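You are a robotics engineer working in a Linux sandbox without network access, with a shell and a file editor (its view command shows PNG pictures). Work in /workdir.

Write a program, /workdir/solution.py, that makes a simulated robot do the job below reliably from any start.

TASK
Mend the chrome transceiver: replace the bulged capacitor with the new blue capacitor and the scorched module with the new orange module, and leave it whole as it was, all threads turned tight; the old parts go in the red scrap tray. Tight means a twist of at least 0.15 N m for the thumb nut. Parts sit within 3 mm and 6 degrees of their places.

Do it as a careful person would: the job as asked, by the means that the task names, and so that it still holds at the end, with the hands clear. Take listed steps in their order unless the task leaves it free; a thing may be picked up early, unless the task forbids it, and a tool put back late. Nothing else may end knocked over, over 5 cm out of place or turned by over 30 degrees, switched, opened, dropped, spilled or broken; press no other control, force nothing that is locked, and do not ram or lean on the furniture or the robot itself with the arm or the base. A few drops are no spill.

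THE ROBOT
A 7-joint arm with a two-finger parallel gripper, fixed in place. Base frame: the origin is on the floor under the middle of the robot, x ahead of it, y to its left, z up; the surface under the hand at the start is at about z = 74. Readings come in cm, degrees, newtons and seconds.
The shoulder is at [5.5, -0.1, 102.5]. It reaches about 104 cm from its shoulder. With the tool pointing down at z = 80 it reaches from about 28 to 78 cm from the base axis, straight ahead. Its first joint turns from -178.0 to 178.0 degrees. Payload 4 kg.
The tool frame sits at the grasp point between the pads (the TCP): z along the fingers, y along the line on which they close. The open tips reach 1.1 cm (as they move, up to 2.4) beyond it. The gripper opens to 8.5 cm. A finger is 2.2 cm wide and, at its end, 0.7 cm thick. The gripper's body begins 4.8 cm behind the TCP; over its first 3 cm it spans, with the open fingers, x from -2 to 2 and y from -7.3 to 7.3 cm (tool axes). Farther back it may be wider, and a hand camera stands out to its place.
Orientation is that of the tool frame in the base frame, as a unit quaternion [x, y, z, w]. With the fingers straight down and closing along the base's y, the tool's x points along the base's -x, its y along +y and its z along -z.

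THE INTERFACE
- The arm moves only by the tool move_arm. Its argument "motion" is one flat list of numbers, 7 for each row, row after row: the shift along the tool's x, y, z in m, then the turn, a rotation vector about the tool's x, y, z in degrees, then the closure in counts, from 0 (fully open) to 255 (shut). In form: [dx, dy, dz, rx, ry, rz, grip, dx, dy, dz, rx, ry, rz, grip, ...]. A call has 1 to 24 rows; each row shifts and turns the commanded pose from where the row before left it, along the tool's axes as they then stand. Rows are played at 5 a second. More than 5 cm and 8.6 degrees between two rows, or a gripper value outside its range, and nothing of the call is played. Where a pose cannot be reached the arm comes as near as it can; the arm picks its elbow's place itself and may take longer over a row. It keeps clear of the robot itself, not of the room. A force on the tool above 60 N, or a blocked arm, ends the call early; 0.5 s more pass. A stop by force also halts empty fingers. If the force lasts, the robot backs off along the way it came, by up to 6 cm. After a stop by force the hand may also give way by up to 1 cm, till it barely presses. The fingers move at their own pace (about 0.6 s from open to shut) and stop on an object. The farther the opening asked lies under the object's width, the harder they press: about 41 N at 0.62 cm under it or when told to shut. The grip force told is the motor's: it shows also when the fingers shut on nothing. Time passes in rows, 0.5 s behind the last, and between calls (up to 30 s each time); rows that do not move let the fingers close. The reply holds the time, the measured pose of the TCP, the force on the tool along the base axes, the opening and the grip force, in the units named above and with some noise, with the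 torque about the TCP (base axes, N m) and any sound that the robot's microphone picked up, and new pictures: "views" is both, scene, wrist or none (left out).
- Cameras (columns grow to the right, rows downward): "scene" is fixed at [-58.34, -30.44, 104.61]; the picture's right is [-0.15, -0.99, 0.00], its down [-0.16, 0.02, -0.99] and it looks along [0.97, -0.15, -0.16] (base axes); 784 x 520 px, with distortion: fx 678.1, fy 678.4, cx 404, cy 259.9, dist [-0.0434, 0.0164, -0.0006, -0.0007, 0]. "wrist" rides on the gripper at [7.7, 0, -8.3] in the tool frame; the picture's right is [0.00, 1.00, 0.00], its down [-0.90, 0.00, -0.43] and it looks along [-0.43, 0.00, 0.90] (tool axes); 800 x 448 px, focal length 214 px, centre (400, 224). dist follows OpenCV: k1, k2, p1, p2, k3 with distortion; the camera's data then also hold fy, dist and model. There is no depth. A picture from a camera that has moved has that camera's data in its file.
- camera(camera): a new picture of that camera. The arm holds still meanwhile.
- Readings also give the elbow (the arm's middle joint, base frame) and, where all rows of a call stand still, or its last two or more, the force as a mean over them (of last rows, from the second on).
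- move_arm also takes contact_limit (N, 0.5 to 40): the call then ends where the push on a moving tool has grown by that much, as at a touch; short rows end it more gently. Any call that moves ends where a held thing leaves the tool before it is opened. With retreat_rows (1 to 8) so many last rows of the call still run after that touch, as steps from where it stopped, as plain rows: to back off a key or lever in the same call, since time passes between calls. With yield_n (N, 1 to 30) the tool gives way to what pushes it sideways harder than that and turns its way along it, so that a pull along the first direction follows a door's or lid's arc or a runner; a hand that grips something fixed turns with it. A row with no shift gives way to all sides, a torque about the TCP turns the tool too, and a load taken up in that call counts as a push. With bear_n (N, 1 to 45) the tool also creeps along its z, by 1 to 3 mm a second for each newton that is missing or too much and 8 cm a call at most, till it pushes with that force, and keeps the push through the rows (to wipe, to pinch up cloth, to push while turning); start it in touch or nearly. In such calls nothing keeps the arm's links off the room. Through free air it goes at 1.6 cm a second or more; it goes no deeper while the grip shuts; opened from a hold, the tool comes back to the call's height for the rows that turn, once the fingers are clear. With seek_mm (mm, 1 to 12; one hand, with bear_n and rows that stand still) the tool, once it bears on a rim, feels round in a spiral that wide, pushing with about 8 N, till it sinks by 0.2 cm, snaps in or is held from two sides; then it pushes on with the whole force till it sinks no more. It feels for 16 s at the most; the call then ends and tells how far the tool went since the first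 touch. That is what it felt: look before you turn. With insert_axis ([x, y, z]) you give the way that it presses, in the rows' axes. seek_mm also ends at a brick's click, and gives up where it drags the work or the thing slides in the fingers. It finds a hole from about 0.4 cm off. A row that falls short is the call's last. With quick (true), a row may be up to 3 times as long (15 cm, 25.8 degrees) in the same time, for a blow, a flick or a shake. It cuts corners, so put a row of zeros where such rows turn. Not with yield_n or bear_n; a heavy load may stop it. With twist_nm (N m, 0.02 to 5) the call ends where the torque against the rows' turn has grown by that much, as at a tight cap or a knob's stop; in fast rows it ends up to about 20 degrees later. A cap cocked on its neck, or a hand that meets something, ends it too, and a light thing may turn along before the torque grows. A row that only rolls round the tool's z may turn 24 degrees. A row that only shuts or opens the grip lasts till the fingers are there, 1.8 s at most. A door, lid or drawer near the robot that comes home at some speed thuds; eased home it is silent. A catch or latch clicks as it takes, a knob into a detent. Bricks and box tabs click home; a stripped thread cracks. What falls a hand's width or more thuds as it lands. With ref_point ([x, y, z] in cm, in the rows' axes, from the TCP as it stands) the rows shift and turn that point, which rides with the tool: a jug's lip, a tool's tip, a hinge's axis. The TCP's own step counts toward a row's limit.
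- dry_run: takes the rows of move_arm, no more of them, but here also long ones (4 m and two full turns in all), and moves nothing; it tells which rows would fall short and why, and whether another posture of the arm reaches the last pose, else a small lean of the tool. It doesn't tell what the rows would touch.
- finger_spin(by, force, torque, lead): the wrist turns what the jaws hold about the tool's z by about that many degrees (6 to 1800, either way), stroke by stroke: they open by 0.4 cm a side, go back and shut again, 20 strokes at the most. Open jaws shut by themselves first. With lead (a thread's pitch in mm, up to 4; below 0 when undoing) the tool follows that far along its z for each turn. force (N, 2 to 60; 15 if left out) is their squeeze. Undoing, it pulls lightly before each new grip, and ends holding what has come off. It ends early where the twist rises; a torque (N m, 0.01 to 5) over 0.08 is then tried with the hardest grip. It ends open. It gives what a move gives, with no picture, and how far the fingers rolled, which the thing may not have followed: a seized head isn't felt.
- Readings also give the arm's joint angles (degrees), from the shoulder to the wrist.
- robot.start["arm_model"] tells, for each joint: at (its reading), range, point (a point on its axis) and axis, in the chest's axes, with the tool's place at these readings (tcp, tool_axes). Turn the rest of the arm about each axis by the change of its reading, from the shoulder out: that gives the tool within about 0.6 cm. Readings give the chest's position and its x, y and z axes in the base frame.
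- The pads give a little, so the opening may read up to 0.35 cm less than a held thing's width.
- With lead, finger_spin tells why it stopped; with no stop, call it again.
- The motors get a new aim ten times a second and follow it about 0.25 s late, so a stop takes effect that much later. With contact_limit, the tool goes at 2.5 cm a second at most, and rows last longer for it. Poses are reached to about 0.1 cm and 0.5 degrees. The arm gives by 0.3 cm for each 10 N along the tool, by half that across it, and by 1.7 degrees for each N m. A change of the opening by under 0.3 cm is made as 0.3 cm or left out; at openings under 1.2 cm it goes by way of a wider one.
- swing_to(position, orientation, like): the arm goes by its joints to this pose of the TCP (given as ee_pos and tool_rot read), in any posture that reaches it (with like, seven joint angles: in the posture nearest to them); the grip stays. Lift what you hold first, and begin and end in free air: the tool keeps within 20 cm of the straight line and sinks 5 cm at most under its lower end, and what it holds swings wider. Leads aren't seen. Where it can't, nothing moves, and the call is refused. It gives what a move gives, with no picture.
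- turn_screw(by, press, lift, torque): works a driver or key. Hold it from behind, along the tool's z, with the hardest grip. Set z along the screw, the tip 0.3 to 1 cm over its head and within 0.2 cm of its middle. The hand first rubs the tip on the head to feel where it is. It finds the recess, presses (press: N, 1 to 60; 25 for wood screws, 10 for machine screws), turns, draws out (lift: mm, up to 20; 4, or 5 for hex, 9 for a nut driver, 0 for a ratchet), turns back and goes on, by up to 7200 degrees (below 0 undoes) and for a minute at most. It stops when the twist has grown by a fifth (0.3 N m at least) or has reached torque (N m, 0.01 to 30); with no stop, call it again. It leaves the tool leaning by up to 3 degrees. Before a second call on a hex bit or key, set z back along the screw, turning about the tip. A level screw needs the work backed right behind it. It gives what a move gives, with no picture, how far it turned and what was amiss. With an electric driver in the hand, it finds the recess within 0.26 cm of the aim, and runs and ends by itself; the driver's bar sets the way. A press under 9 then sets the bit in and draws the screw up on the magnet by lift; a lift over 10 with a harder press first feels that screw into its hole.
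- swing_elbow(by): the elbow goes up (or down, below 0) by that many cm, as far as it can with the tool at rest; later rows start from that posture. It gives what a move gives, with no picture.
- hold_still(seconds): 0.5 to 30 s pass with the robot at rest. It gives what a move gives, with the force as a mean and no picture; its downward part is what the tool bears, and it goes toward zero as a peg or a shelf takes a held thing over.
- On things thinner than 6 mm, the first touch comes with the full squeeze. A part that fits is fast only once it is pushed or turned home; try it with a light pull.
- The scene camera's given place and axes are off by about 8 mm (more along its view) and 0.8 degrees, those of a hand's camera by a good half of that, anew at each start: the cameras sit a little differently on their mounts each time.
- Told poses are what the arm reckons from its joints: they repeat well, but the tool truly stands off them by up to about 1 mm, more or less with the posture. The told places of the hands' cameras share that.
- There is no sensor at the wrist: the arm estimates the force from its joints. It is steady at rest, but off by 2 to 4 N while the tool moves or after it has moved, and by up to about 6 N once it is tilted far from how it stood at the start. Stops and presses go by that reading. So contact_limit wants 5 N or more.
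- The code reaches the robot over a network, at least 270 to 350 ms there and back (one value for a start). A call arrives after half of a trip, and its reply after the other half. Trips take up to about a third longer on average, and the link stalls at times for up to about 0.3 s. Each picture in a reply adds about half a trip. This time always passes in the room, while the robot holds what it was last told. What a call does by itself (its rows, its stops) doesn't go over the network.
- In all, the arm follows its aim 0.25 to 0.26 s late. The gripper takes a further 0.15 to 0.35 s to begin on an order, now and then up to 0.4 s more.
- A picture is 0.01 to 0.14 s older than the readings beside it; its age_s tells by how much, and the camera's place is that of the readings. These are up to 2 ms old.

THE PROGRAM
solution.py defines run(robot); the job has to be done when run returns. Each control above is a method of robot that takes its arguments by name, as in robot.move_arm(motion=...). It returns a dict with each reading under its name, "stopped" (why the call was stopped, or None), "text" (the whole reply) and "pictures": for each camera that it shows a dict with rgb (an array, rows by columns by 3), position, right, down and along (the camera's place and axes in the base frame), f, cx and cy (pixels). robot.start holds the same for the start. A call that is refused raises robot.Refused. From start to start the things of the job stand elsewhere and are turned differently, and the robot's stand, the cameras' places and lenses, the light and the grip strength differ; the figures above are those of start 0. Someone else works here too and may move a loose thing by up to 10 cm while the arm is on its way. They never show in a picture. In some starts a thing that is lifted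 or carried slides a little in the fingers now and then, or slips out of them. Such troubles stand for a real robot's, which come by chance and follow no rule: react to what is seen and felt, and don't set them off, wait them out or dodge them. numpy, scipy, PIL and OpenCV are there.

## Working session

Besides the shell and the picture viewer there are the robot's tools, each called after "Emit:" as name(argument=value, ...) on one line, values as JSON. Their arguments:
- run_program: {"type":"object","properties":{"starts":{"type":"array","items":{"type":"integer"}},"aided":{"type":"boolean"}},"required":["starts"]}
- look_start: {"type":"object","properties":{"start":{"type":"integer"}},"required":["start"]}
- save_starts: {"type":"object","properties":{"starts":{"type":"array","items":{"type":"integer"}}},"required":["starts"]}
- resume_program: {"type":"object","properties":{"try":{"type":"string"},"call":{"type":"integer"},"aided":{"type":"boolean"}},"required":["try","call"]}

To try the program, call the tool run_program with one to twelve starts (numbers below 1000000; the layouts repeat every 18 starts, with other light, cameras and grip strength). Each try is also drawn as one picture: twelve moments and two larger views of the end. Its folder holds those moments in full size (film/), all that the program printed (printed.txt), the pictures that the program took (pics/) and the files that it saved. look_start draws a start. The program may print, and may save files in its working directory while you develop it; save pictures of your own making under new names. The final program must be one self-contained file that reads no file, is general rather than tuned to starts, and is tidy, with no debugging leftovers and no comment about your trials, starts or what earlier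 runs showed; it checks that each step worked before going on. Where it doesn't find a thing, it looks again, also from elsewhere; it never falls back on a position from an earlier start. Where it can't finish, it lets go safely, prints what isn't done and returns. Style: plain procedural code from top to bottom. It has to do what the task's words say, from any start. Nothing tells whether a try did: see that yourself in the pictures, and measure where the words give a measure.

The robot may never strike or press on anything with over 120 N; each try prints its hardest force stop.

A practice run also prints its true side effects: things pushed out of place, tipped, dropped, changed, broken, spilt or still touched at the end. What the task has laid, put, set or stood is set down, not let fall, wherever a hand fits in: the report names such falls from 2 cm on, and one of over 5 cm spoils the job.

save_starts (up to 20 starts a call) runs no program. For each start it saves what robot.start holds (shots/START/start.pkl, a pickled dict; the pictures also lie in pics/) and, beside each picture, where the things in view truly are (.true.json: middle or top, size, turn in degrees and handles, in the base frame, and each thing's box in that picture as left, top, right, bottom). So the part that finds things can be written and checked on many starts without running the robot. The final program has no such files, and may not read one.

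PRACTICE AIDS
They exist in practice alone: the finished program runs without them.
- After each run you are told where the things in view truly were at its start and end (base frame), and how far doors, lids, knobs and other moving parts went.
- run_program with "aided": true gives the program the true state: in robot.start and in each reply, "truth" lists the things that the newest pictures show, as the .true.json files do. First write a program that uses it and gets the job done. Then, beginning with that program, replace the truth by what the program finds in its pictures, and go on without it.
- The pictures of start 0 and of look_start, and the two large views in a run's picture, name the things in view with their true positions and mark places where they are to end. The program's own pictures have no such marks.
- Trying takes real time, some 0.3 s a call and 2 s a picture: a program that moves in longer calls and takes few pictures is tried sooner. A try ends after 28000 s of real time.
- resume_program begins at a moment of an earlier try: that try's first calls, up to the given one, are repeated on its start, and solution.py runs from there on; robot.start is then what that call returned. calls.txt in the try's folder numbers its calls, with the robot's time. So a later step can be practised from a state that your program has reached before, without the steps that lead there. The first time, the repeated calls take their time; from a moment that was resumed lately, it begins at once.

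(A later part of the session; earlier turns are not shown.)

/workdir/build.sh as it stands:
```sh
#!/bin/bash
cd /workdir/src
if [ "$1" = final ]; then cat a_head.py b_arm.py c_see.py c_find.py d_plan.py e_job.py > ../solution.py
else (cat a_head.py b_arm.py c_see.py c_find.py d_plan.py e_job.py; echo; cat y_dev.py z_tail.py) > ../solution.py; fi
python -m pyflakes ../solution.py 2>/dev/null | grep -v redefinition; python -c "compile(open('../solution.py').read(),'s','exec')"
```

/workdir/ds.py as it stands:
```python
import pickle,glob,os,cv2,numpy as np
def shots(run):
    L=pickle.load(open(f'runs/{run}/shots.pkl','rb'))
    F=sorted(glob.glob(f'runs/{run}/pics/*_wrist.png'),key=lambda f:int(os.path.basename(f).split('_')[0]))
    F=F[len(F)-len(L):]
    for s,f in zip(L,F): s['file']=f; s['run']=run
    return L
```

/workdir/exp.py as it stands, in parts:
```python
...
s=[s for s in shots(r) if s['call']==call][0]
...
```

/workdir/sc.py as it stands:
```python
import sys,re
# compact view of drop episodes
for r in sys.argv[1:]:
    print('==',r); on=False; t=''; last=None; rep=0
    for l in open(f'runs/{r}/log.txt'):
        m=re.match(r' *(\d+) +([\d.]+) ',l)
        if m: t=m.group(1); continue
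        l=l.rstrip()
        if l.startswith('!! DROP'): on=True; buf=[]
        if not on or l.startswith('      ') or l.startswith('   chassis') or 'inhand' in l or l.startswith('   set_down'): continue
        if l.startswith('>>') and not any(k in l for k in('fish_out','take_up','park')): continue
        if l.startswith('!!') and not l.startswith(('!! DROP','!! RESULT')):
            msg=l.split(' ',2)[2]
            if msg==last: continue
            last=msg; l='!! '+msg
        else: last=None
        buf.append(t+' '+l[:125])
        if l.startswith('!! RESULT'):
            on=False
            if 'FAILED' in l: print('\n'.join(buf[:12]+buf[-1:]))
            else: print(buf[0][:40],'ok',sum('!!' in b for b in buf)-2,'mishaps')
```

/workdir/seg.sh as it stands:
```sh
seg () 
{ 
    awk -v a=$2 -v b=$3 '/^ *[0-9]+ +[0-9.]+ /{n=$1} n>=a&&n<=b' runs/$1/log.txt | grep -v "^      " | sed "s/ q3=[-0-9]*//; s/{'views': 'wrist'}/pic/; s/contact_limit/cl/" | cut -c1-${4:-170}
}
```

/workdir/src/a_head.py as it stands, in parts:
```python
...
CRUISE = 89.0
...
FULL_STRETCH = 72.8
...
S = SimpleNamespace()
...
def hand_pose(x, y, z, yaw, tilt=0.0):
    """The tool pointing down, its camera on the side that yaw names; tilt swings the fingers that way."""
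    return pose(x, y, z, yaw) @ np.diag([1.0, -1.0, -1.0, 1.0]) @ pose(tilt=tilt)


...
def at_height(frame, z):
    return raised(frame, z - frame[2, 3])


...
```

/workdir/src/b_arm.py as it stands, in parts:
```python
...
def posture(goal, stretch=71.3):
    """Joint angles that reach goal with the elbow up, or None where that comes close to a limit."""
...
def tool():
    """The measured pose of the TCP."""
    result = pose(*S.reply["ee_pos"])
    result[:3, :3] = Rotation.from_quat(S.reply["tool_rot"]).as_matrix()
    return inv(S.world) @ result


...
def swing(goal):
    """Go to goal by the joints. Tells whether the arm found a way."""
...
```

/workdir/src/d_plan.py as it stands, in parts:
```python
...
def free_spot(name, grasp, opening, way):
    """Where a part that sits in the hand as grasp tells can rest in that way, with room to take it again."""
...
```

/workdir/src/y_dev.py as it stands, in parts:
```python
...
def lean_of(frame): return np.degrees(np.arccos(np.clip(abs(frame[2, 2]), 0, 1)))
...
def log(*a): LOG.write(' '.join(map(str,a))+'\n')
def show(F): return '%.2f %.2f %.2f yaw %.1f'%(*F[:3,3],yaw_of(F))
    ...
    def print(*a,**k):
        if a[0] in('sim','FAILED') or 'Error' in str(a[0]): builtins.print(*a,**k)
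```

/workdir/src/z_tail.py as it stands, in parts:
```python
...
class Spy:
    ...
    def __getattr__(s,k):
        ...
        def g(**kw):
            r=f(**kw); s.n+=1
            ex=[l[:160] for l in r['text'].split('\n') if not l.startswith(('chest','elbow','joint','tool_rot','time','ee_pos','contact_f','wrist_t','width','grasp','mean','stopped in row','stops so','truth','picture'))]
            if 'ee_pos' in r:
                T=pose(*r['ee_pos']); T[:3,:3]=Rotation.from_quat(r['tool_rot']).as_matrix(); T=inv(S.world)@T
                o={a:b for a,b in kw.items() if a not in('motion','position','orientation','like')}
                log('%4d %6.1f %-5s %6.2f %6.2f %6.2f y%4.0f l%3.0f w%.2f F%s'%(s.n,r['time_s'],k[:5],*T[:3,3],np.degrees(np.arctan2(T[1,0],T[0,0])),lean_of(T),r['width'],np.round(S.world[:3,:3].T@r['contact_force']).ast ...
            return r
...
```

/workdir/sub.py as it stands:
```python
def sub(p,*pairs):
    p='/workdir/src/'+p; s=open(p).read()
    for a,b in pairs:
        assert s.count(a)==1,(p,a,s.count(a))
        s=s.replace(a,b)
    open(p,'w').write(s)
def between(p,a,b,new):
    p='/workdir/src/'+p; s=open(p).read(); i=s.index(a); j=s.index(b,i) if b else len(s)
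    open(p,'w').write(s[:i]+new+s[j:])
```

Emit:
run_program(starts=[1,2,3,4,7,9,10,11,12,13], aided=true)

```text
start 1: the program ran to its end; ended at 2504 s after 1033 calls; force stops 0; side effects: rp nut1 on the floor; rp chassis was pushed out of place; picture: runs/028_start1/film.png
truly, at the start (base frame, cm): chrome cover middle [43.0, -35.9, 81.0], turned -135.0 degrees; blue capacitor middle [31.4, -25.6, 74.9], turned -136.0 degrees; orange module middle [13.5, -47.5, 75.2], turned 123.0 degrees; thumb nut middle [49.2, -29.7, 81.4], turned -135.0 degrees; thumb nut middle [36.8, -42.1, 81.4], turned -135.0 degrees; red scrap tray top [30.6, -49.9, 74.4], turned -148.0 degrees; red scrap tray middle [30.6, -49.9, 75.1], turned -148.0 degrees; short bubble sheet middle [14.0, -61.4, 74.2], its own corners [[10.5, -47.9, 74.2], [0.6, -57.8, 74.2], [17.5, -74.8, 74.2], [27.4, -64.9, 74.2]], 100% lying open
truly, at the end (base frame, cm): loudspeaker middle [51.8, -9.8, 74.8], turned -50.0 degrees; chrome cover middle [61.5, -17.7, 76.2], turned -135.0 degrees; blue capacitor middle [29.6, -60.6, 75.2], turned -171.0 degrees; orange module middle [13.5, -47.5, 75.2], turned 123.0 degrees; screening can middle [19.1, -40.5, 75.5], turned -135.0 degrees; thumb nut middle [15.9, -42.5, 75.3], turned -45.0 degrees; bulged capacitor middle [35.6, -29.7, 75.9], turned 55.0 degrees; scorched module middle [34.1, -25.9, 76.2], turned -7.0 degrees; red scrap tray top [30.6, -49.9, 74.4], turned -148.0 degrees; transceiver chassis middle [29.9, -27.2, 77.7], turned -7.0 degrees; red scrap tray middle [30.6, -49.9, 75.1], turned -148.0 degrees; transceiver leaflet middle [63.0, -49.5, 87.3], turned -139.0 degrees
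FAILED speaker
FAILED old capacitor
FAILED can
FAILED old module
FAILED new module
FAILED right nut
FAILED new capacitor
FAILED cover
sim 2503.6 real 2113 cpu 301

start 2: the program ran to its end; ended at 2334 s after 758 calls; force stops 0; side effects: none; picture: runs/028_start2/film.png
truly, at the start (base frame, cm): chrome cover middle [43.0, -50.1, 81.0], turned -135.0 degrees; blue capacitor middle [25.1, -61.0, 74.9], turned -43.0 degrees; orange module middle [27.8, -45.1, 75.2], turned 149.0 degrees; thumb nut middle [49.2, -43.9, 81.4], turned -135.0 degrees; thumb nut middle [36.8, -56.3, 81.4], turned -135.0 degrees; red scrap tray top [31.0, -68.5, 74.4], turned -135.0 degrees; transceiver chassis middle [42.5, -49.6, 77.7], turned -135.0 degrees; red scrap tray middle [31.0, -68.5, 75.1], turned -135.0 degrees
truly, at the end (base frame, cm): loudspeaker middle [41.6, -30.3, 74.8], turned -45.0 degrees; chrome cover middle [61.4, -31.7, 76.2], turned -135.0 degrees; blue capacitor middle [22.5, -48.0, 75.2], turned -86.0 degrees; orange module middle [27.5, -44.5, 75.2], turned 15.0 degrees; screening can middle [32.2, -39.6, 75.5], turned 135.0 degrees; thumb nut middle [14.0, -56.6, 75.2], turned 44.0 degrees; thumb nut middle [49.9, -24.7, 75.2], turned 28.0 degrees; bulged capacitor middle [29.9, -69.5, 75.3], turned -135.0 degrees; scorched module middle [32.6, -67.0, 75.6], turned 45.0 degrees; red scrap tray top [31.0, -68.5, 74.4], turned -135.0 degrees; transceiver chassis middle [42.5, -49.6, 77.7], turned -135.0 degrees; transceiver leaflet middle [67.9, -65.1, 87.3], turned -138.0 degrees
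sim 2334.2 real 1745 cpu 218

start 3: the program ran to its end; ended at 3303 s after 1075 calls; force stops 0; side effects: rp scorched was dropped, not set down; picture: runs/028_start3/film.png
truly, at the start (base frame, cm): chrome cover middle [43.0, -50.1, 81.0], turned -135.0 degrees; blue capacitor middle [55.6, -37.7, 74.9], turned -105.0 degrees; orange module middle [18.8, -52.2, 75.2], turned -111.0 degrees; thumb nut middle [49.2, -43.9, 81.4], turned -135.0 degrees; thumb nut middle [36.8, -56.3, 81.4], turned -135.0 degrees
truly, at the end (base frame, cm): loudspeaker middle [41.6, -30.3, 74.8], turned 135.0 degrees; chrome cover middle [64.3, -28.9, 76.2], turned 135.0 degrees; blue capacitor middle [28.3, -45.1, 75.2], turned -179.0 degrees; orange module middle [31.3, -68.1, 75.6], turned -105.0 degrees; screening can middle [32.5, -39.5, 75.5], turned -135.0 degrees; thumb nut middle [59.3, -42.3, 75.2], turned -165.0 degrees; thumb nut middle [36.7, -56.3, 82.0], turned -99.0 degrees; scorched module middle [32.6, -84.1, 75.0], turned -171.0 degrees; transceiver chassis middle [42.3, -49.5, 77.7], turned -134.0 degrees
FAILED old capacitor
FAILED new module
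FAILED right nut
sim 3302.8 real 2825 cpu 640

start 4: the program ran to its end; ended at 2639 s after 858 calls; force stops 0; side effects: none; picture: runs/028_start4/film.png
truly, at the start (base frame, cm): chrome cover middle [43.0, 50.1, 81.0], turned -45.0 degrees; blue capacitor middle [43.6, 28.6, 74.9], turned 81.0 degrees; orange module middle [59.0, 24.6, 75.2], turned 86.0 degrees; thumb nut middle [36.8, 56.3, 81.4], turned -45.0 degrees; thumb nut middle [49.2, 43.8, 81.4], turned -45.0 degrees; red scrap tray top [61.4, 38.0, 74.4], turned -45.0 degrees; short bubble sheet middle [68.4, 21.1, 74.2], its own corners [[55.0, 17.5, 74.2], [64.9, 7.6, 74.2], [81.9, 24.6, 74.2], [72.0, 34.5, 74.2]], 100% lying open; red scrap tray middle [61.4, 38.0, 75.1], turned -45.0 degrees
truly, at the end (base frame, cm): loudspeaker middle [23.2, 48.7, 74.8], turned 45.0 degrees; chrome cover middle [28.7, 61.6, 79.4], turned -47.0 degrees; blue capacitor middle [47.8, 52.9, 75.9], turned -30.0 degrees; orange module middle [46.0, 24.5, 75.2], turned -135.0 degrees; screening can middle [31.7, 38.8, 75.5], turned 135.0 degrees; thumb nut middle [16.1, 54.4, 75.2], turned -46.0 degrees; thumb nut middle [41.7, 28.8, 75.2], turned 0.0 degrees; bulged capacitor middle [44.5, 56.5, 75.9], turned 46.0 degrees; scorched module middle [60.3, 36.0, 75.4], turned -46.0 degrees; red scrap tray top [61.4, 38.0, 74.4], turned -45.0 degrees; transceiver chassis middle [41.8, 48.7, 77.7], turned -45.0 degrees; transceiver leaflet middle [54.8, 76.0, 87.3], turned -33.0 degrees; red scrap tray middle [61.4, 38.0, 75.1], turned -45.0 degrees
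FAILED old capacitor
FAILED new capacitor
FAILED cover
sim 2638.6 real 2163 cpu 370

start 7: the program ran to its end; ended at 3236 s after 1072 calls; force stops 0; side effects: rp bulged was dropped, not set down; picture: runs/028_start7/film.png
truly, at the start (base frame, cm): chrome cover middle [39.4, -39.5, 81.0], turned -135.0 degrees; blue capacitor middle [12.2, -53.3, 74.9], turned 113.0 degrees; orange module middle [14.6, -42.1, 75.2], turned 99.0 degrees; thumb nut middle [45.7, -33.2, 81.4], turned -135.0 degrees; thumb nut middle [33.2, -45.7, 81.4], turned -135.0 degrees; red scrap tray top [24.8, -55.4, 74.4], turned 140.0 degrees; transceiver chassis middle [39.0, -39.0, 77.7], turned -135.0 degrees; red scrap tray middle [24.8, -55.4, 75.1], turned 140.0 degrees
truly, at the end (base frame, cm): loudspeaker middle [38.0, -19.6, 74.8], turned -45.0 degrees; chrome cover middle [57.8, -21.1, 76.2], turned -135.0 degrees; blue capacitor middle [24.6, -34.6, 75.2], turned -168.0 degrees; orange module middle [46.6, -14.0, 75.2], turned 15.0 degrees; screening can middle [28.8, -28.9, 75.5], turned 45.0 degrees; thumb nut middle [19.0, -37.4, 75.2], turned -104.0 degrees; thumb nut middle [33.2, -45.7, 82.0], turned 133.0 degrees; bulged capacitor middle [26.0, -54.2, 75.3], turned -43.0 degrees; scorched module middle [22.7, -55.3, 75.4], turned -133.0 degrees; red scrap tray top [24.8, -55.4, 74.4], turned 140.0 degrees; transceiver leaflet middle [61.7, -49.2, 87.3], turned -144.0 degrees; transceiver chassis middle [39.0, -39.0, 77.7], turned -135.0 degrees
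FAILED right nut
sim 3236.3 real 2606 cpu 433

start 9: the program ran to its end; ended at 1963 s after 631 calls; force stops 0; side effects: none; picture: runs/028_start9/film.png
truly, at the start (base frame, cm): chrome cover middle [46.5, -46.5, 81.0], turned -135.0 degrees; blue capacitor middle [26.3, -62.3, 74.9], turned -169.0 degrees; orange module middle [33.8, -37.5, 75.2], turned 141.0 degrees; thumb nut middle [52.7, -40.3, 81.4], turned -135.0 degrees; thumb nut middle [40.3, -52.8, 81.4], turned -135.0 degrees; red scrap tray top [36.8, -63.3, 74.4], turned 55.0 degrees; transceiver chassis middle [46.1, -46.1, 77.7], turned -135.0 degrees; red scrap tray middle [36.8, -63.3, 75.1], turned 55.0 degrees
truly, at the end (base frame, cm): loudspeaker middle [51.6, -21.8, 74.8], turned 135.0 degrees; chrome cover middle [64.9, -28.1, 76.2], turned -135.0 degrees; blue capacitor middle [44.5, -28.7, 75.2], turned 2.0 degrees; orange module middle [33.9, -38.0, 75.2], turned -45.0 degrees; screening can middle [38.7, -33.0, 75.5], turned -135.0 degrees; thumb nut middle [16.1, -55.7, 75.2], turned -105.0 degrees; thumb nut middle [29.6, -42.1, 75.2], turned 59.0 degrees; bulged capacitor middle [36.4, -61.1, 75.7], turned -83.0 degrees; scorched module middle [35.6, -65.0, 75.6], turned -125.0 degrees; red scrap tray top [36.8, -63.3, 74.4], turned 55.0 degrees; transceiver leaflet middle [72.6, -54.9, 87.3], turned -131.0 degrees; transceiver chassis middle [46.1, -46.1, 77.7], turned -135.0 degrees
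sim 1963.0 real 1457 cpu 126

start 10: the program ran to its end; ended at 6119 s after 2242 calls; force stops 0; side effects: rp capacitor on the floor; rp nut0 on the floor; rp chassis was pushed out of place; rp scrap was pushed out of place; wr square was pushed out of place; picture: runs/028_start10/film.png
truly, at the start (base frame, cm): chrome cover middle [46.5, -39.5, 81.0], turned -135.0 degrees; blue capacitor middle [15.5, -47.0, 74.9], turned 148.0 degrees; orange module middle [31.8, -48.4, 75.2], turned 90.0 degrees; thumb nut middle [52.7, -33.2, 81.4], turned -135.0 degrees; thumb nut middle [40.3, -45.7, 81.4], turned -135.0 degrees; red scrap tray top [34.5, -57.8, 74.4], turned -135.0 degrees; transceiver chassis middle [46.1, -39.0, 77.7], turned -135.0 degrees; red scrap tray middle [34.5, -57.8, 75.1], turned -135.0 degrees; short bubble sheet middle [17.5, -64.9, 74.2], its own corners [[14.0, -51.5, 74.2], [4.1, -61.4, 74.2], [21.1, -78.4, 74.2], [31.0, -68.5, 74.2]], 100% lying open; transceiver leaflet middle [70.5, -55.1, 87.3], turned -133.0 degrees
truly, at the end (base frame, cm): loudspeaker middle [45.3, -19.7, 74.8], turned -45.0 degrees; chrome cover middle [66.5, -21.1, 76.2], turned -135.0 degrees; orange module middle [34.5, -30.2, 75.3], turned -135.0 degrees; screening can middle [58.6, -9.1, 76.5], turned -153.0 degrees; thumb nut middle [27.4, -36.0, 75.3], turned -17.0 degrees; bulged capacitor middle [36.2, -47.7, 76.1], turned -155.0 degrees; scorched module middle [29.3, -67.2, 75.4], turned -42.0 degrees; red scrap tray top [28.7, -68.4, 74.4], turned -98.0 degrees; transceiver leaflet middle [70.5, -55.1, 87.3], turned -133.0 degrees; transceiver chassis middle [38.2, -37.3, 78.8], turned -135.0 degrees
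FAILED old capacitor
FAILED can
sim 6118.4 real 4283 cpu 799

start 11: the program ran to its end; ended at 2198 s after 734 calls; force stops 0; side effects: none; picture: runs/028_start11/film.png
truly, at the start (base frame, cm): chrome cover middle [43.0, 50.1, 81.0], turned -45.0 degrees; blue capacitor middle [58.4, 25.5, 74.9], turned -75.0 degrees; orange module middle [38.7, 33.2, 75.2], turned 21.0 degrees; thumb nut middle [36.8, 56.3, 81.4], turned -45.0 degrees; thumb nut middle [49.2, 43.8, 81.4], turned -45.0 degrees; red scrap tray top [61.4, 38.0, 74.4], turned -45.0 degrees; transceiver chassis middle [42.5, 49.6, 77.7], turned -45.0 degrees
truly, at the end (base frame, cm): loudspeaker middle [23.2, 48.7, 74.8], turned 45.0 degrees; chrome cover middle [23.9, 66.4, 76.2], turned -45.0 degrees; blue capacitor middle [46.5, 24.0, 75.2], turned -24.0 degrees; orange module middle [37.3, 34.6, 75.2], turned 45.0 degrees; screening can middle [32.3, 39.4, 75.5], turned 135.0 degrees; thumb nut middle [42.2, 28.1, 75.2], turned 15.0 degrees; thumb nut middle [16.1, 55.8, 75.2], turned -150.0 degrees; bulged capacitor middle [60.5, 39.3, 75.3], turned 135.0 degrees; scorched module middle [63.7, 35.6, 75.6], turned 36.0 degrees; red scrap tray top [61.4, 38.0, 74.4], turned -45.0 degrees; transceiver chassis middle [42.4, 49.4, 77.7], turned -45.0 degrees; transceiver leaflet middle [57.0, 73.6, 87.3], turned -34.0 degrees
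sim 2198.1 real 1577 cpu 146

start 12: the program ran to its end; ended at 185 s after 118 calls; force stops 0; side effects: none; picture: runs/028_start12/film.png
truly, at the start (base frame, cm): chrome cover middle [43.0, -50.1, 81.0], turned -135.0 degrees; blue capacitor middle [55.8, -39.5, 74.9], turned -115.0 degrees; orange module middle [21.4, -50.4, 75.2], turned 123.0 degrees; thumb nut middle [49.2, -43.9, 81.4], turned -135.0 degrees; thumb nut middle [36.8, -56.3, 81.4], turned -135.0 degrees; red scrap tray top [31.0, -65.1, 74.4], turned 26.0 degrees; short bubble sheet middle [14.0, -75.5, 74.2], its own corners [[10.5, -62.1, 74.2], [0.6, -72.0, 74.2], [17.5, -89.0, 74.2], [27.4, -79.1, 74.2]], 100% lying open; red scrap tray middle [31.0, -65.1, 75.1], turned 26.0 degrees
truly, at the end (base frame, cm): chrome cover middle [43.0, -50.1, 81.0], turned -135.0 degrees; blue capacitor middle [55.8, -39.7, 74.9], turned -25.0 degrees; orange module middle [21.4, -50.4, 75.2], turned 123.0 degrees; thumb nut middle [49.2, -43.9, 81.4], turned -135.0 degrees; thumb nut middle [36.8, -56.3, 81.4], turned -135.0 degrees; red scrap tray top [31.0, -65.1, 74.4], turned 26.0 degrees; transceiver chassis middle [42.5, -49.6, 77.7], turned -135.0 degrees; transceiver leaflet middle [54.8, -76.1, 87.3], turned -133.0 degrees; red scrap tray middle [31.0, -65.1, 75.1], turned 26.0 degrees
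sim 184.8 real 202 cpu 31

start 13: the program ran to its end; ended at 2645 s after 850 calls; force stops 0; side effects: rp scorched was dropped, not set down; picture: runs/028_start13/film.png
truly, at the start (base frame, cm): chrome cover middle [35.9, -43.0, 81.0], turned -135.0 degrees; blue capacitor middle [10.0, -57.6, 74.9], turned 8.0 degrees; orange module middle [6.8, -50.4, 75.2], turned -122.0 degrees; thumb nut middle [42.1, -36.8, 81.4], turned -135.0 degrees; thumb nut middle [29.7, -49.2, 81.4], turned -135.0 degrees; red scrap tray top [23.9, -61.4, 74.4], turned -135.0 degrees; short bubble sheet middle [6.9, -68.4, 74.2], its own corners [[3.4, -55.0, 74.2], [-6.5, -64.9, 74.2], [10.5, -81.9, 74.2], [20.4, -72.0, 74.2]], 100% lying open
truly, at the end (base frame, cm): loudspeaker middle [34.7, -23.3, 74.8], turned 135.0 degrees; chrome cover middle [54.4, -24.7, 76.2], turned -135.0 degrees; blue capacitor middle [11.2, -45.1, 75.2], turned -179.0 degrees; orange module middle [43.1, -17.5, 75.2], turned -75.0 degrees; screening can middle [25.4, -32.4, 75.5], turned -135.0 degrees; thumb nut middle [15.5, -40.9, 75.2], turned -93.0 degrees; thumb nut middle [20.3, -37.2, 75.2], turned 31.0 degrees; bulged capacitor middle [19.7, -61.4, 75.3], turned 144.0 degrees; scorched module middle [27.6, -60.4, 75.4], turned -160.0 degrees; red scrap tray top [23.9, -61.4, 74.4], turned -135.0 degrees; transceiver chassis middle [35.6, -41.6, 77.7], turned -139.0 degrees
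sim 2644.5 real 2054 cpu 291
```

```bash
cd /workdir; . seg.sh; seg 028_start12 20 62 190; grep -n "^!!" runs/028_start12/log.txt | tail -5
```

```text
  20   55.0 swing -22.04  -8.80 100.89 y  90 l  6 w8.53 F[ 0  1 -1]  
  21   56.2 move_ -21.99  -8.80 100.92 y  90 l  6 w8.53 F[ 0  1 -1] pic 
  22   74.0 swing  14.04  -4.86  88.97 y  90 l  6 w8.53 F[ 0  1 -2]  
  23   75.2 move_  13.98  -4.82  88.98 y  90 l  6 w8.53 F[ 0  1 -2] pic 
  24   77.2 swing  24.01  -4.55  88.94 y  90 l  6 w8.53 F[ 0  1 -1]  
  25   78.4 move_  23.99  -4.55  88.99 y  90 l  6 w8.53 F[-1  1 -1] pic 
   locate tray 19.13 2.14 74.00 yaw 160.7 moved 0.2 err 0.25 -0.06 -0.00 dyaw -0.3 tilt 0/0
  26   82.2 swing  10.48 -21.99  89.01 y  90 l  6 w8.53 F[ 1  0 -2]  
  27   83.4 move_  10.50 -22.00  88.98 y  90 l  6 w8.53 F[ 1  0 -2] pic 
  28   86.5 swing  20.63 -21.83  88.96 y  90 l  6 w8.53 F[ 0  1 -1]  
  29   87.7 move_  20.60 -21.81  88.98 y  90 l  6 w8.53 F[ 0  1 -1] pic 
   locate new module 15.51 -15.07 74.00 yaw 78.1 moved 0.3 err 0.21 -0.08 -0.00 dyaw -0.0 tilt 0/0
  30   90.8 swing  -0.01  -6.79  92.97 y  90 l  6 w8.53 F[ 0  1 -1]  
  31   92.0 move_  -0.00  -6.80  92.96 y  90 l  6 w8.53 F[ 0  1 -1] pic 
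   chassis -0.01 -0.03 74.00 yaw -0.1 moved 0.03 err 0.20 -0.08 -0.00 dyaw -0.2 tilt 0/0
>> free_spot cover
>> free_spot speaker
>> free_spot can
>> stand_up new capacitor
  32   94.8 swing -21.83  -5.42  88.94 y  90 l  6 w8.53 F[0 2 0]  
  33   96.0 move_ -21.80  -5.42  88.99 y  90 l  6 w8.53 F[0 2 0] pic 
  34   98.1 swing -11.52  -5.20  89.03 y  90 l  6 w8.53 F[-1  1 -2]  
  35   99.3 move_ -11.55  -5.20  89.01 y  90 l  6 w8.53 F[-1  1 -1] pic 
  36  102.6 swing  -0.35  -0.38  88.98 y 110 l  6 w8.53 F[-1  1  0]  
  37  103.8 move_  -0.36  -0.38  89.02 y 110 l  6 w8.53 F[0 1 0] pic 
  38  106.5 swing -28.19  -9.99  88.99 y 110 l  6 w8.53 F[1 2 0]  
  39  107.7 move_ -28.19  -9.99  88.98 y 110 l  6 w8.53 F[1 2 0] pic 
   locate new capacitor -15.36 2.02 74.90 yaw -159.8 moved 0.4 err 0.28 0.03 -0.00 dyaw 0.1 tilt 90/90
>> take_up new capacitor
  40  110.3 swing   0.01  -6.82  92.98 y  90 l  6 w8.53 F[ 2  3 -2]  
  41  111.5 move_   0.03  -6.83  92.97 y  90 l  6 w8.53 F[ 2  3 -1] pic 
   chassis -0.02 -0.01 74.00 yaw 0.1 moved 0.03 err 0.20 -0.06 -0.00 dyaw -0.0 tilt 0/0
  42  114.2 swing -21.53  -5.17  88.97 y  90 l  6 w8.53 F[ 3  2 -1]  
  43  115.4 move_ -21.49  -5.17  89.00 y  90 l  6 w8.53 F[ 3  2 -1] pic 
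  44  117.5 swing -11.55  -5.24  88.95 y  90 l  6 w8.53 F[ 1  0 -2]  
  45  118.6 move_ -11.56  -5.17  89.04 y  90 l  6 w8.53 F[ 0  1 -1] pic 
  46  121.9 swing  -0.37  -0.38  88.93 y 110 l  6 w8.53 F[ 1  0 -2]  
  47  123.1 move_  -0.40  -0.38  88.97 y 110 l  6 w8.53 F[ 1  0 -2] pic 
  48  125.9 swing -28.26  -9.96  89.01 y 110 l  6 w8.53 F[2 1 0]  
  49  127.1 move_ -28.21  -9.94  88.99 y 110 l  6 w8.53 F[3 1 0] pic 
   locate new capacitor -15.38 2.03 74.90 yaw -159.7 moved 0.0 err 0.26 0.03 -0.00 dyaw 0.2 tilt 90/90
>> seize new capacitor
>> free_spot new capacitor
>> free_spot new capacitor
  50  130.1 move_ -28.23  -9.93  88.97 y 110 l  6 w3.07 F[1 1 0]  
  51  134.4 swing -17.98   1.09  89.01 y-160 l 42 w3.07 F[-2  0 -2]  
  52  135.6 move_ -17.98   1.09  80.38 y-160 l 42 w3.07 F[-1 -1  0]  
  53  138.2 move_ -17.94   1.05  76.76 y-160 l 42 w3.07 F[ 0  2 -1] {'cl': 6} 
  54  139.6 move_ -17.94   1.05  76.77 y-160 l 42 w1.80 F[ 0  2 -1]  
  55  141.0 move_ -17.97   1.06  88.97 y-160 l 42 w1.80 F[-2  0  0]  
>> park new capacitor
>> free_spot new capacitor
  56  142.7 move_ -18.03   1.06  88.98 y-159 l 42 w1.80 F[-1  0  0] pic 
   inhand lifted new capacitor [ 0.14 -0.03 -0.25] tilt 90/90 dyaw 0.3 w 1.8
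!! park a place was out of reach
!! stand_up a place was out of reach
>> stand_up new capacitor
>> park new capacitor
>> free_spot new capacitor
!! park a place was out of reach
!! stand_up a place was out of reach
>> stand_up new capacitor
>> park new capacitor
>> free_spot new capacitor
!! park a place was out of reach
!! stand_up a place was out of reach
>> stand_up new capacitor
>> park new capacitor
>> free_spot new capacitor
!! park a place was out of reach
!! stand_up a place was out of reach
>> stand_up new capacitor
>> park new capacitor
>> free_spot new capacitor
!! park a place was out of reach
!! stand_up a place was out of reach
>> stand_up new capacitor
>> park new capacitor
>> free_spot new capacitor
!! park a place was out of reach
!! stand_up a place was out of reach
>> stand_up new capacitor
>> park new capacitor
>> free_spot new capacitor
!! park a place was out of reach
!! stand_up a place was out of reach
>> stand_up new capacitor
>> park new capacitor
>> free_spot new capacitor
!! park a place was out of reach
!! stand_up a place was out of reach
>> stand_up new capacitor
>> park new capacitor
>> free_spot new capacitor
!! park a place was out of reach
!! stand_up a place was out of reach
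>> stand_up new capacitor
>> park new capacitor
>> free_spot new capacitor
!! park a place was out of reach
!! stand_up a place was out of reach
>> park new capacitor
>> free_spot new capacitor
!! park a place was out of reach
  57  169.9 move_ -17.86   1.08  84.17 y-159 l 42 w1.77 F[0 0 0] {'cl': 6} 
  58  175.5 move_ -17.81   1.11  79.48 y-159 l 42 w1.77 F[-2 -1 -1] {'cl': 6} 
  59  179.3 move_ -17.79   1.14  76.65 y-159 l 42 w1.77 F[ 1 -1  2] {'cl': 6} 
  60  180.5 move_ -17.81   1.15  76.64 y-160 l 42 w1.77 F[ 2 -1  5] {'cl': 6} 
  61  182.3 move_ -17.81   1.15  76.64 y-160 l 42 w2.84 F[1 0 0]  
  62  183.7 move_ -17.92   1.10  88.62 y-159 l 42 w2.84 F[ 1 -1 -3]  
190:!! park a place was out of reach
191:!! stand_up a place was out of reach
195:!! park a place was out of reach
196:!! stand_up a place was out of reach
199:!! park a place was out of reach
```

```bash
cd /workdir; sed -i "s/('fish_out','take_up','park')/('XX',)/" sc.py; python sc.py 028_start{2,9,11,13,7,3,4} | cut -c1-140
```

```text
== 028_start2
231 !! DROP speaker test share 1.00 -4.0 ok 0 mishaps
278 !! DROP old capacitor test share 0.2 ok 2 mishaps
335 !! DROP can test share 0.68 2.71 -4. ok 0 mishaps
472 !! DROP new module test share 0.68 5 ok 0 mishaps
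521 !! DROP right nut test share 0.37 15 ok 0 mishaps
579 !! DROP new capacitor test share 0.8 ok 5 mishaps
719 !! DROP cover test share 1.00 -0.01  ok 0 mishaps
== 028_start9
204 !! DROP speaker test share 1.00 -4.0 ok 0 mishaps
252 !! DROP old capacitor test share 0.0 ok 0 mishaps
291 !! DROP can test share 0.71 1.66 -3. ok 0 mishaps
343 !! DROP old module test share 0.00 3 ok 0 mishaps
382 !! DROP new module test share 0.55 3 ok 0 mishaps
475 !! DROP right nut test share 0.73 3. ok 0 mishaps
543 !! DROP new capacitor test share 1.0 ok 0 mishaps
593 !! DROP cover test share 0.91 -2.30  ok 0 mishaps
== 028_start11
203 !! DROP speaker test share 0.37 -9.7 ok 0 mishaps
280 !! DROP old capacitor test share 0.4 ok 0 mishaps
319 !! DROP can test share 1.00 3.94 1.1 ok 2 mishaps
393 !! DROP old module test share 0.05 4 ok 0 mishaps
431 !! DROP new module test share 0.54 6 ok 0 mishaps
523 !! DROP right nut test share 0.09 -1 ok 0 mishaps
599 !! DROP new capacitor test share 0.9 ok 2 mishaps
694 !! DROP cover test share 0.12 -22.76 ok 0 mishaps
== 028_start13
203 !! DROP speaker test share 0.64 -7.2 ok 0 mishaps
249 !! DROP old capacitor test share 0.3 ok 0 mishaps
318 !! DROP can test share 0.89 3.54 -0. ok 0 mishaps
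429 !! DROP old module test share 0.96 2 ok 1 mishaps
476 !! DROP new module test share 1.00 4 ok 0 mishaps
548 !! DROP right nut test share 0.62 8. ok 7 mishaps
752 !! DROP new capacitor test share 0.4 ok 0 mishaps
810 !! DROP cover test share 0.30 -18.40 ok 0 mishaps
== 028_start7
204 !! DROP speaker test share 1.00 -4.0 ok 0 mishaps
251 !! DROP old capacitor test share 0.9 ok 1 mishaps
297 !! DROP can test share 0.32 1.29 -9. ok 1 mishaps
479 !! DROP old module test share 0.21 7 ok 0 mishaps
517 !! DROP new module test share 0.35 1 ok 1 mishaps
653 !! DROP right nut test share 1.00 8.82 -0.05 86.94 yaw -90.1
658    locate-in right nut 12.30 0.53 74.67 yaw -18.0 err 4.54 0.18 -6.76 dyaw -15.9 tilt 0/63
686 !! the fingers did not get the right nut
689    locate-in right nut 12.20 -0.17 74.67 yaw 6.0 err 4.49 -0.06 -6.76 dyaw 8.1 tilt 0/63
717 !! the fingers did not get the right nut
720    locate-in right nut 12.20 0.13 74.67 yaw -6.0 err 4.49 0.01 -6.76 dyaw -3.9 tilt 0/63
748 !! the fingers did not get the right nut
751    locate-in right nut 12.30 -0.57 74.67 yaw 24.0 err 4.50 -0.12 -6.76 dyaw 26.1 tilt 0/63
779 !! the fingers did not get the right nut
782    locate-in right nut 12.30 0.43 74.67 yaw -18.0 err 4.54 0.08 -6.76 dyaw -15.9 tilt 0/63
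810 !! the fingers did not get the right nut
813    locate-in right nut 12.20 -0.17 74.67 yaw 6.0 err 4.49 -0.06 -6.76 dyaw 8.1 tilt 0/63
969 !! RESULT right nut FAILED a step failed again and again: fetch right nut
983 !! DROP new capacitor test share 0.9 ok 0 mishaps
1032 !! DROP cover test share 0.84 -4.01 ok 0 mishaps
== 028_start3
205 !! DROP speaker test share 0.46 -9.0 ok 0 mishaps
251 !! DROP old capacitor test share 0.19 0.75 1.79 89.00 yaw 0.0
255    locate-in old capacitor -8.30 2.13 75.00 yaw 3.0 err 0.17 -0.01 0.45 dyaw 0.8 tilt 90/0
264 !! the old capacitor is caught
266    locate-in old capacitor -8.80 1.83 75.00 yaw -3.0 err 0.10 -0.02 0.45 dyaw -4.2 tilt 90/0
275 !! the old capacitor is caught
277    locate-in old capacitor -8.80 1.93 75.00 yaw -9.0 err 0.10 0.08 0.45 dyaw -10.2 tilt 90/0
286 !! the old capacitor is caught
288    locate-in old capacitor -8.70 1.73 75.00 yaw -3.0 err 0.20 0.02 0.45 dyaw -4.2 tilt 90/0
319 !! the old capacitor is caught
321    locate-in old capacitor -8.70 1.73 75.00 yaw -3.0 err 0.20 0.02 0.45 dyaw -4.2 tilt 90/0
330 !! the old capacitor is caught
332    locate-in old capacitor -8.80 1.83 75.00 yaw -3.0 err 0.17 0.05 0.45 dyaw -4.2 tilt 90/0
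408 !! RESULT old capacitor FAILED a step failed again and again: discard old capacitor
422 !! DROP can test share 1.00 4.03 1.0 ok 0 mishaps
473 !! DROP old module test share 0.86 1 ok 3 mishaps
724 !! DROP right nut test share 1.00 8.83 -0.07 87.97 yaw -89.2
729    locate-in right nut none
745 !! the right nut is nowhere to be seen
747    locate-in right nut none
763 !! the right nut is nowhere to be seen
765    locate-in right nut none
781 !! the right nut is nowhere to be seen
783    locate-in right nut none
799 !! the right nut is nowhere to be seen
801    locate-in right nut none
817 !! the right nut is nowhere to be seen
819    locate-in right nut none
905 !! RESULT right nut FAILED a step failed again and again: fetch right nut
918 !! DROP new capacitor test share 0.1 ok 0 mishaps
1033 !! DROP cover test share 0.48 -15.6 ok 0 mishaps
== 028_start4
207 !! DROP speaker test share 1.00 -4.1 ok 0 mishaps
254 !! DROP old capacitor test share 0.13 -0.89 1.58 89.00 yaw 0.1
258    locate-in old capacitor -0.50 5.05 75.00 yaw 0.1 err 0.18 -0.10 0.45 dyaw 27.0 tilt 90/0
266 !! the fingers did not get the old capacitor
269    locate-in old capacitor -1.10 5.35 75.00 yaw -2.9 err 0.15 -0.22 0.45 dyaw 38.0 tilt 90/0
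275 !! the fingers came down on something
278    locate-in old capacitor -1.10 5.35 75.00 yaw 0.1 err 0.15 -0.22 0.45 dyaw 41.0 tilt 90/0
284 !! the fingers did not get the old capacitor
287    locate-in old capacitor -2.90 6.45 75.00 yaw -8.9 err 0.19 -0.25 0.45 dyaw 0.0 tilt 90/0
320 !! the old capacitor is caught
322    locate-in old capacitor -2.70 6.35 75.00 yaw -8.9 err 0.25 -0.21 0.45 dyaw 1.0 tilt 90/0
331 !! the old capacitor is caught
333    locate-in old capacitor -3.15 5.35 75.90 yaw 93.1 err 0.22 0.49 -0.00 dyaw 0.0 tilt 90/90
412 !! RESULT old capacitor FAILED a step failed again and again: discard old capacitor
425 !! DROP can test share 0.95 3.83 -0. ok 0 mishaps
477 !! DROP old module test share 0.00 4 ok 0 mishaps
517 !! DROP new module test share 1.00 4 ok 0 mishaps
589 !! DROP right nut test share 0.25 12 ok 0 mishaps
666 !! DROP new capacitor test share 0.36 3.86 -8.71 89.00 yaw -85.7
670    locate-in new capacitor 2.05 4.65 75.90 yaw 117.0 err 0.21 -0.43 -0.00 dyaw -4.1 tilt 90/90
679 !! the new capacitor is caught
681    locate-in new capacitor 2.35 4.45 75.90 yaw 117.0 err 0.23 -0.35 -0.00 dyaw -3.1 tilt 90/90
687 !! the fingers did not get the new capacitor
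690    locate-in new capacitor -3.35 6.05 77.40 yaw -9.0 err -4.51 0.32 0.30 dyaw -31.1 tilt 90/180
699 !! the new capacitor is caught
701    locate-in new capacitor 1.75 4.35 75.90 yaw 108.0 err 0.22 -0.23 -0.00 dyaw -4.1 tilt 90/90
728 !! the new capacitor is caught
730    locate-in new capacitor -1.05 -6.75 75.00 yaw -9.0 err -2.21 -12.19 0.30 dyaw -24.1 tilt 90/0
736 !! the fingers did not get the new capacitor
739    locate-in new capacitor -1.05 -6.75 75.00 yaw -9.0 err -2.21 -12.19 0.30 dyaw -24.1 tilt 90/0
801 !! RESULT new capacitor FAILED a step failed again and again: fetch new capacitor
815 !! DROP cover test share 0.31 -17.79 -2.36 89.00 yaw 0.3
821    locate-in cover -17.55 -1.95 77.29 yaw 178.3 err 0.28 0.02 -0.01 dyaw 0.3 tilt 18/18
821 !! the hand has no room to take the cover
825    locate-in cover -17.53 -1.95 77.29 yaw 178.4 err 0.29 0.02 -0.01 dyaw 0.3 tilt 18/18
825 !! the hand has no room to take the cover
829    locate-in cover -17.52 -1.96 77.28 yaw 178.4 err 0.31 0.01 -0.02 dyaw 0.3 tilt 18/18
829 !! the hand has no room to take the cover
833    locate-in cover -17.53 -1.95 77.29 yaw 178.3 err 0.30 0.01 -0.02 dyaw 0.3 tilt 18/18
833 !! the hand has no room to take the cover
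837    locate-in cover -17.51 -1.94 77.29 yaw 178.3 err 0.32 0.02 -0.02 dyaw 0.2 tilt 18/18
837 !! the hand has no room to take the cover
841    locate-in cover -17.55 -1.96 77.33 yaw 178.3 err 0.28 0.01 0.02 dyaw 0.3 tilt 18/18
857 !! RESULT cover FAILED a step failed again and again: fetch cover
```

```bash
cd /workdir; cat exp.py; python - <<'E'
from sub import *
sub('z_tail.py',("            r=f(**kw); s.n+=1\n","            try: r=f(**kw)\n            except s.Refused as e: log('!! REFUSED',k,str(e)[:200],np.round(kw.get('like',[])),S.reply['joint angles']); raise\n            s.n+=1\n"))
E
./build.sh; cat > b0.py <<'E'
S.held='new capacitor'; S.held_width=1.8; S.grip=255
print(S.reply['joint angles'], posture(tool(),80))
S.aim=tool()
for g in [hand_pose(*S.aim[:2,3],CRUISE+4,90), hand_pose(0,-10,CRUISE+4,90),hand_pose(*S.aim[:2,3],CRUISE+10,90)]:
    print(posture(g,FULL_STRETCH), swing(g))
E
python exp.py 028_start12 56 b0.py
```

```text
# exp.py run call body.py : dev build + restored state + body
import sys,pickle,subprocess,numpy as np,base64,zlib
from ds import *
r,call,body=sys.argv[1],int(sys.argv[2]),sys.argv[3]
s=[s for s in shots(r) if s['call']==call][0]
st=dict(s['state']); st['bare']=np.load(f'runs/{r}/bare.npy')
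subprocess.run(['./build.sh'])
open('solution.py','a').write(f'''

import base64,zlib
STATE=pickle.loads(zlib.decompress(base64.b64decode({base64.b64encode(zlib.compress(pickle.dumps(st)))!r})))
{open(body).read()}
def _run(robot):
    for k,x in STATE.items(): setattr(S,k,x)
    S.robot,S.reply=robot,robot.start; S.lifted=id(S.grasp)
    body()
''')
```

```bash
cd /workdir; cat > b0.py <<'E'
def body():
    S.aim=tool(); log('J',S.reply['joint angles'], posture(tool(),80))
    F=free_spot(S.held,S.grasp,S.held_width+1,S.way); g=at_height(F@inv(S.grasp),CRUISE); log('goal',show(g),lean_of(g),posture(g))
    for g in [g,hand_pose(*S.aim[:2,3],CRUISE+4,90), hand_pose(0,-10,CRUISE+4,90),hand_pose(*S.aim[:2,3],CRUISE+10,90)]:
        log('try',posture(g,FULL_STRETCH), swing(g))
E
python exp.py 028_start12 56 b0.py
```

```text
(no output)
```

Emit:
resume_program(try="028_start12", call=56, aided=true)

```text
start 12: the program ran to its end; ended at 151 s after 4 calls; force stops 0; side effects: rp capacitor is still touched; picture: runs/029_start12/film.png
truly, at the start (base frame, cm): chrome cover middle [43.0, -50.1, 81.0], turned -135.0 degrees; blue capacitor middle [55.8, -39.5, 74.9], turned -115.0 degrees; orange module middle [21.4, -50.4, 75.2], turned 123.0 degrees; thumb nut middle [49.2, -43.9, 81.4], turned -135.0 degrees; thumb nut middle [36.8, -56.3, 81.4], turned -135.0 degrees; red scrap tray top [31.0, -65.1, 74.4], turned 26.0 degrees; short bubble sheet middle [14.0, -75.5, 74.2], its own corners [[10.5, -62.1, 74.2], [0.6, -72.0, 74.2], [17.5, -89.0, 74.2], [27.4, -79.1, 74.2]], 100% lying open; red scrap tray middle [31.0, -65.1, 75.1], turned 26.0 degrees
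truly, at the end (base frame, cm): chrome cover middle [43.0, -50.1, 81.0], turned -135.0 degrees; blue capacitor middle [56.5, -38.3, 96.8], turned 147.0 degrees; orange module middle [21.4, -50.4, 75.2], turned 123.0 degrees; thumb nut middle [49.2, -43.9, 81.4], turned -135.0 degrees; thumb nut middle [36.8, -56.3, 81.4], turned -135.0 degrees; red scrap tray top [31.0, -65.1, 74.4], turned 26.0 degrees; transceiver chassis middle [42.5, -49.6, 77.7], turned -135.0 degrees; transceiver leaflet middle [54.8, -76.1, 87.3], turned -133.0 degrees; red scrap tray middle [31.0, -65.1, 75.1], turned 26.0 degrees
sim 150.9 real 6 cpu 1
```

```bash
cd /workdir; cut -c1-420 runs/029_start12/log.txt
```

```text
J [-17.9, 54.7, 0.9, 63.3, 43.3, 73.2, 66.6] [np.float64(-18.084883037019043), np.float64(55.58943167268344), 0.0, np.float64(61.55506049684574), np.float64(43.75149494196064), np.float64(74.42046616326208), np.float64(66.76370489938724)]
>> free_spot new capacitor
goal -15.96 1.40 89.00 yaw -119.9 47.9113661928851 [np.float64(-22.1550787534187), np.float64(40.95136987176238), 0.0, np.float64(100.42469383833291), np.float64(83.40445904125514), np.float64(36.5545884660804), np.float64(-123.2478152151257)]
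!! REFUSED swing_to it found no way there; nothing moved [ -22.   41.    0.  100.   83.   37. -123.] [-17.9, 54.7, 0.9, 63.3, 43.3, 73.2, 66.6]
try [np.float64(-22.1550787534187), np.float64(40.95136987176238), 0.0, np.float64(100.42469383833291), np.float64(83.40445904125514), np.float64(36.5545884660804), np.float64(-123.2478152151257)] False
!! REFUSED swing_to it found no way there; nothing moved [-37.  51.   0.  48.  -0.  81.  -8.] [-17.9, 54.7, 0.9, 63.3, 43.3, 73.2, 66.6]
try [np.float64(-36.97607413688246), np.float64(50.933144430266225), 0.0, np.float64(48.34501434873658), np.float64(-6.3611093629270335e-15), np.float64(80.72184122099719), np.float64(-8.111012649469794)] False
   1  148.2 swing  -0.04 -10.02  92.97 y  90 l  0 w1.77 F[ 1  1 -2] q3=0  
try [np.float64(-54.94920985830315), np.float64(35.03574209331964), 0.0, np.float64(79.42388425682664), np.float64(3.1805546814635168e-15), np.float64(65.54037364985372), np.float64(9.862123071950908)] True
   2  150.9 swing -18.08   1.11  99.01 y  90 l  0 w1.77 F[ 3  0 -1] q3=0  
try [np.float64(-36.97607413688246), np.float64(50.060936815751354), 0.0, np.float64(39.13077018220311), np.float64(-5.565970692561154e-15), np.float64(90.80829300204552), np.float64(-8.111012649469796)] True
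```

```bash
cd /workdir; . seg.sh; grep -n "DROP\|RESULT" runs/028_start1/log.txt | head -3; n=$(awk '/^ *[0-9]+ +[0-9.]+ /{n=$1} /DROP/{print n; exit}' runs/028_start1/log.txt); seg 028_start1 $n $((n+36)) 150 | grep -v "pic *$\|>> free"; echo; seg 028_start3 255 276 150 | grep -v "pic *$\|>> free"
```

```text
577:!! DROP speaker test share 0.38 -9.63 -8.68 89.00 yaw -0.4
793:!! RESULT speaker FAILED there is no free place for the speaker
816:!! DROP old capacitor test share 0.54 8.18 1.08 89.00 yaw -0.1
 203  868.0 swing  -9.67  -8.64  88.98 y 179 l  0 w4.40 F[-1 -1  0]  
!! DROP speaker test share 0.38 -9.63 -8.68 89.00 yaw -0.4
 204  869.6 move_  -8.92  -7.45  89.04 y 179 l  0 w6.48 F[-1  0  0]  
 205  872.2 move_  -8.92  -7.46  89.02 y 179 l  0 w0.00 F[-1  0  0]  
>> recover speaker
 206  877.1 swing  -0.01  -6.84  92.90 y  90 l  6 w0.00 F[-1 -1  0]  
   locate-in speaker -10.36 -10.68 77.93 yaw -133.0 err -0.83 3.28 3.82 dyaw -14.0 tilt 180/35
 208  885.1 swing -15.69 -17.86  88.97 y  90 l  6 w0.00 F[-1 -1  1]  
 210  889.2 swing  -5.08 -21.20  89.01 y  90 l  6 w0.00 F[-1 -2  0]  
   locate speaker -10.03 -14.30 75.70 yaw 151.0 moved 6.9 err -0.16 0.02 0.05 dyaw -0.0 tilt 180/180
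>> take_up speaker
 212  893.6 swing   0.08  -6.75  92.97 y  90 l  6 w0.00 F[ 0 -1  1]  
   chassis 0.03 -0.04 74.00 yaw 0.0 moved 0.01 err -0.15 -0.01 -0.00 dyaw -0.0 tilt 0/0
 214  897.9 swing -15.06 -21.11  88.96 y  90 l  6 w0.00 F[-1 -1  1]  
 216  902.1 swing  -5.00 -21.08  88.95 y  90 l  6 w0.00 F[-1 -1  0]  
   locate speaker -10.02 -14.31 75.70 yaw 151.0 moved 0.0 err -0.15 0.02 0.05 dyaw -0.0 tilt 180/180
>> seize speaker
 218  906.4 move_  -5.03 -21.06  88.95 y  90 l  6 w5.64 F[-1 -1  0]  
 219  910.3 swing  -8.96 -14.85  89.06 y -29 l 30 w5.64 F[-1  1  1]  
 220  911.3 move_  -8.96 -14.93  84.85 y -29 l 30 w5.64 F[ 0 -2  0]  
 221  916.1 move_  -9.00 -14.85  76.83 y -29 l 30 w5.64 F[ 0 -1  1] {'cl': 6} 
 222  918.0 move_  -8.98 -14.85  76.86 y -29 l 30 w4.40 F[ 0 -1  4]  
 223  921.8 move_  -9.01 -14.84  79.75 y -29 l 30 w4.40 F[-1  0 -1] {'cl': 7} 
 224  923.4 move_  -9.01 -14.90  88.93 y -29 l 30 w4.40 F[0 0 0]  
>> park speaker
   inhand lifted speaker [ 0.15 -0.02 -0.05] tilt 180/180 dyaw -0.0 w 4.4
 226  934.1 swing -26.59 -15.04  89.01 y-119 l 30 w4.40 F[-2  1  0]  
 227  935.2 move_ -26.58 -15.05  80.38 y-119 l 30 w4.40 F[-2 -1  0]  
 228  940.1 move_ -26.58 -15.12  76.89 y-119 l 30 w4.40 F[-2 -1  1] {'cl': 6} STOP
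   set_down speaker -0.02
 229  941.5 move_ -26.57 -15.12  76.89 y-119 l 30 w5.41 F[-2 -1  1]  
 230  942.9 move_ -26.54 -15.07  89.03 y-119 l 30 w5.41 F[-2  0  1]  
>> take_up speaker
 231  947.1 swing   0.09  -6.83  92.94 y  90 l  6 w5.41 F[-1 -1  1]  
   chassis -0.01 -0.05 74.00 yaw -0.0 moved 0.04 err -0.18 -0.02 -0.00 dyaw -0.0 tilt 0/0
 233  952.3 swing -31.02 -20.79  89.01 y  90 l  6 w5.41 F[-2 -1  0]  
 235  956.1 swing -21.27 -20.90  89.02 y  90 l  6 w5.41 F[-1 -1  0]  
   locate speaker -26.19 -14.14 75.70 yaw 61.0 moved 0.2 err -0.13 -0.02 0.05 dyaw -0.0 tilt 180/180
>> seize speaker
 237  959.8 move_ -21.32 -20.90  89.00 y  90 l  6 w5.68 F[-2  0  0]  
 238  970.1 swing -24.72 -11.42  88.96 y-119 l 50 w5.68 F[ 0 -1 -2]  
 239  971.3 move_ -24.74 -11.42  80.12 y-119 l 50 w5.68 F[-1  0 -1]  

   locate-in old capacitor -8.30 2.13 75.00 yaw 3.0 err 0.17 -0.01 0.45 dyaw 0.8 tilt 90/0
>> seize old capacitor
 256 1030.7 move_  -0.05  -6.82  92.97 y  90 l  6 w4.84 F[0 2 0]  
 257 1033.0 swing  -8.36   2.14  88.93 y  93 l  0 w4.84 F[1 2 1]  
 258 1034.8 move_  -8.31   2.19  86.03 y  93 l  0 w4.84 F[1 1 0]  
 259 1039.7 move_  -8.31   2.16  78.00 y  93 l  0 w4.84 F[0 1 2] {'cl': 6} 
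 260 1045.8 move_  -9.03   2.16  78.20 y  93 l  0 w2.96 F[-7  1  1]  
 261 1047.5 move_  -8.96   1.90  78.18 y  92 l  0 w2.92 F[1 1 1] {'cl': 7} STOP
 262 1048.6 move_  -8.96   1.91  78.18 y  92 l  1 w2.92 F[ 1 -1  4] {'cl': 7} 
 263 1050.5 move_  -8.96   1.89  78.19 y  92 l  0 w3.96 F[0 1 0]  
 264 1052.0 move_  -8.98   2.04  88.82 y  93 l  1 w3.96 F[ 0  2 -1]  
!! seize the old capacitor is caught
!! recover the old capacitor is caught
>> recover old capacitor
 265 1054.4 swing   0.01  -6.81  93.03 y  90 l  6 w3.96 F[-1  3  0]  
   locate-in old capacitor -8.80 1.83 75.00 yaw -3.0 err 0.10 -0.02 0.45 dyaw -4.2 tilt 90/0
>> seize old capacitor
 267 1062.4 move_  -0.01  -6.78  93.02 y  90 l  6 w4.84 F[-1  3 -1]  
 268 1064.3 swing  -8.86   1.33  89.00 y  87 l 15 w4.84 F[2 1 2]  
 269 1065.5 move_  -8.84   1.30  86.30 y  87 l 15 w4.88 F[ 1  2 -1]  
 270 1070.4 move_  -8.84   1.36  78.21 y  87 l 15 w4.84 F[0 2 2] {'cl': 6} 
 271 1076.3 move_  -9.01   1.40  78.25 y  88 l 15 w2.96 F[-1  2  0]  
 272 1078.0 move_  -9.02   1.41  78.26 y  88 l 15 w2.96 F[-1  2  0] {'cl': 7} STOP
 273 1079.1 move_  -9.02   1.41  78.26 y  88 l 15 w2.96 F[-1  2  0] {'cl': 7} 
 274 1081.3 move_  -8.84   1.20  78.08 y  87 l 15 w4.00 F[0 2 0]  
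 275 1082.8 move_  -8.80   1.27  88.90 y  87 l 15 w4.00 F[ 0  2 -1]  
!! seize the old capacitor is caught
!! recover the old capacitor is caught
>> recover old capacitor
 276 1084.5 swing  -0.06  -6.88  92.97 y  90 l  6 w4.00 F[-1  3  0]  
```

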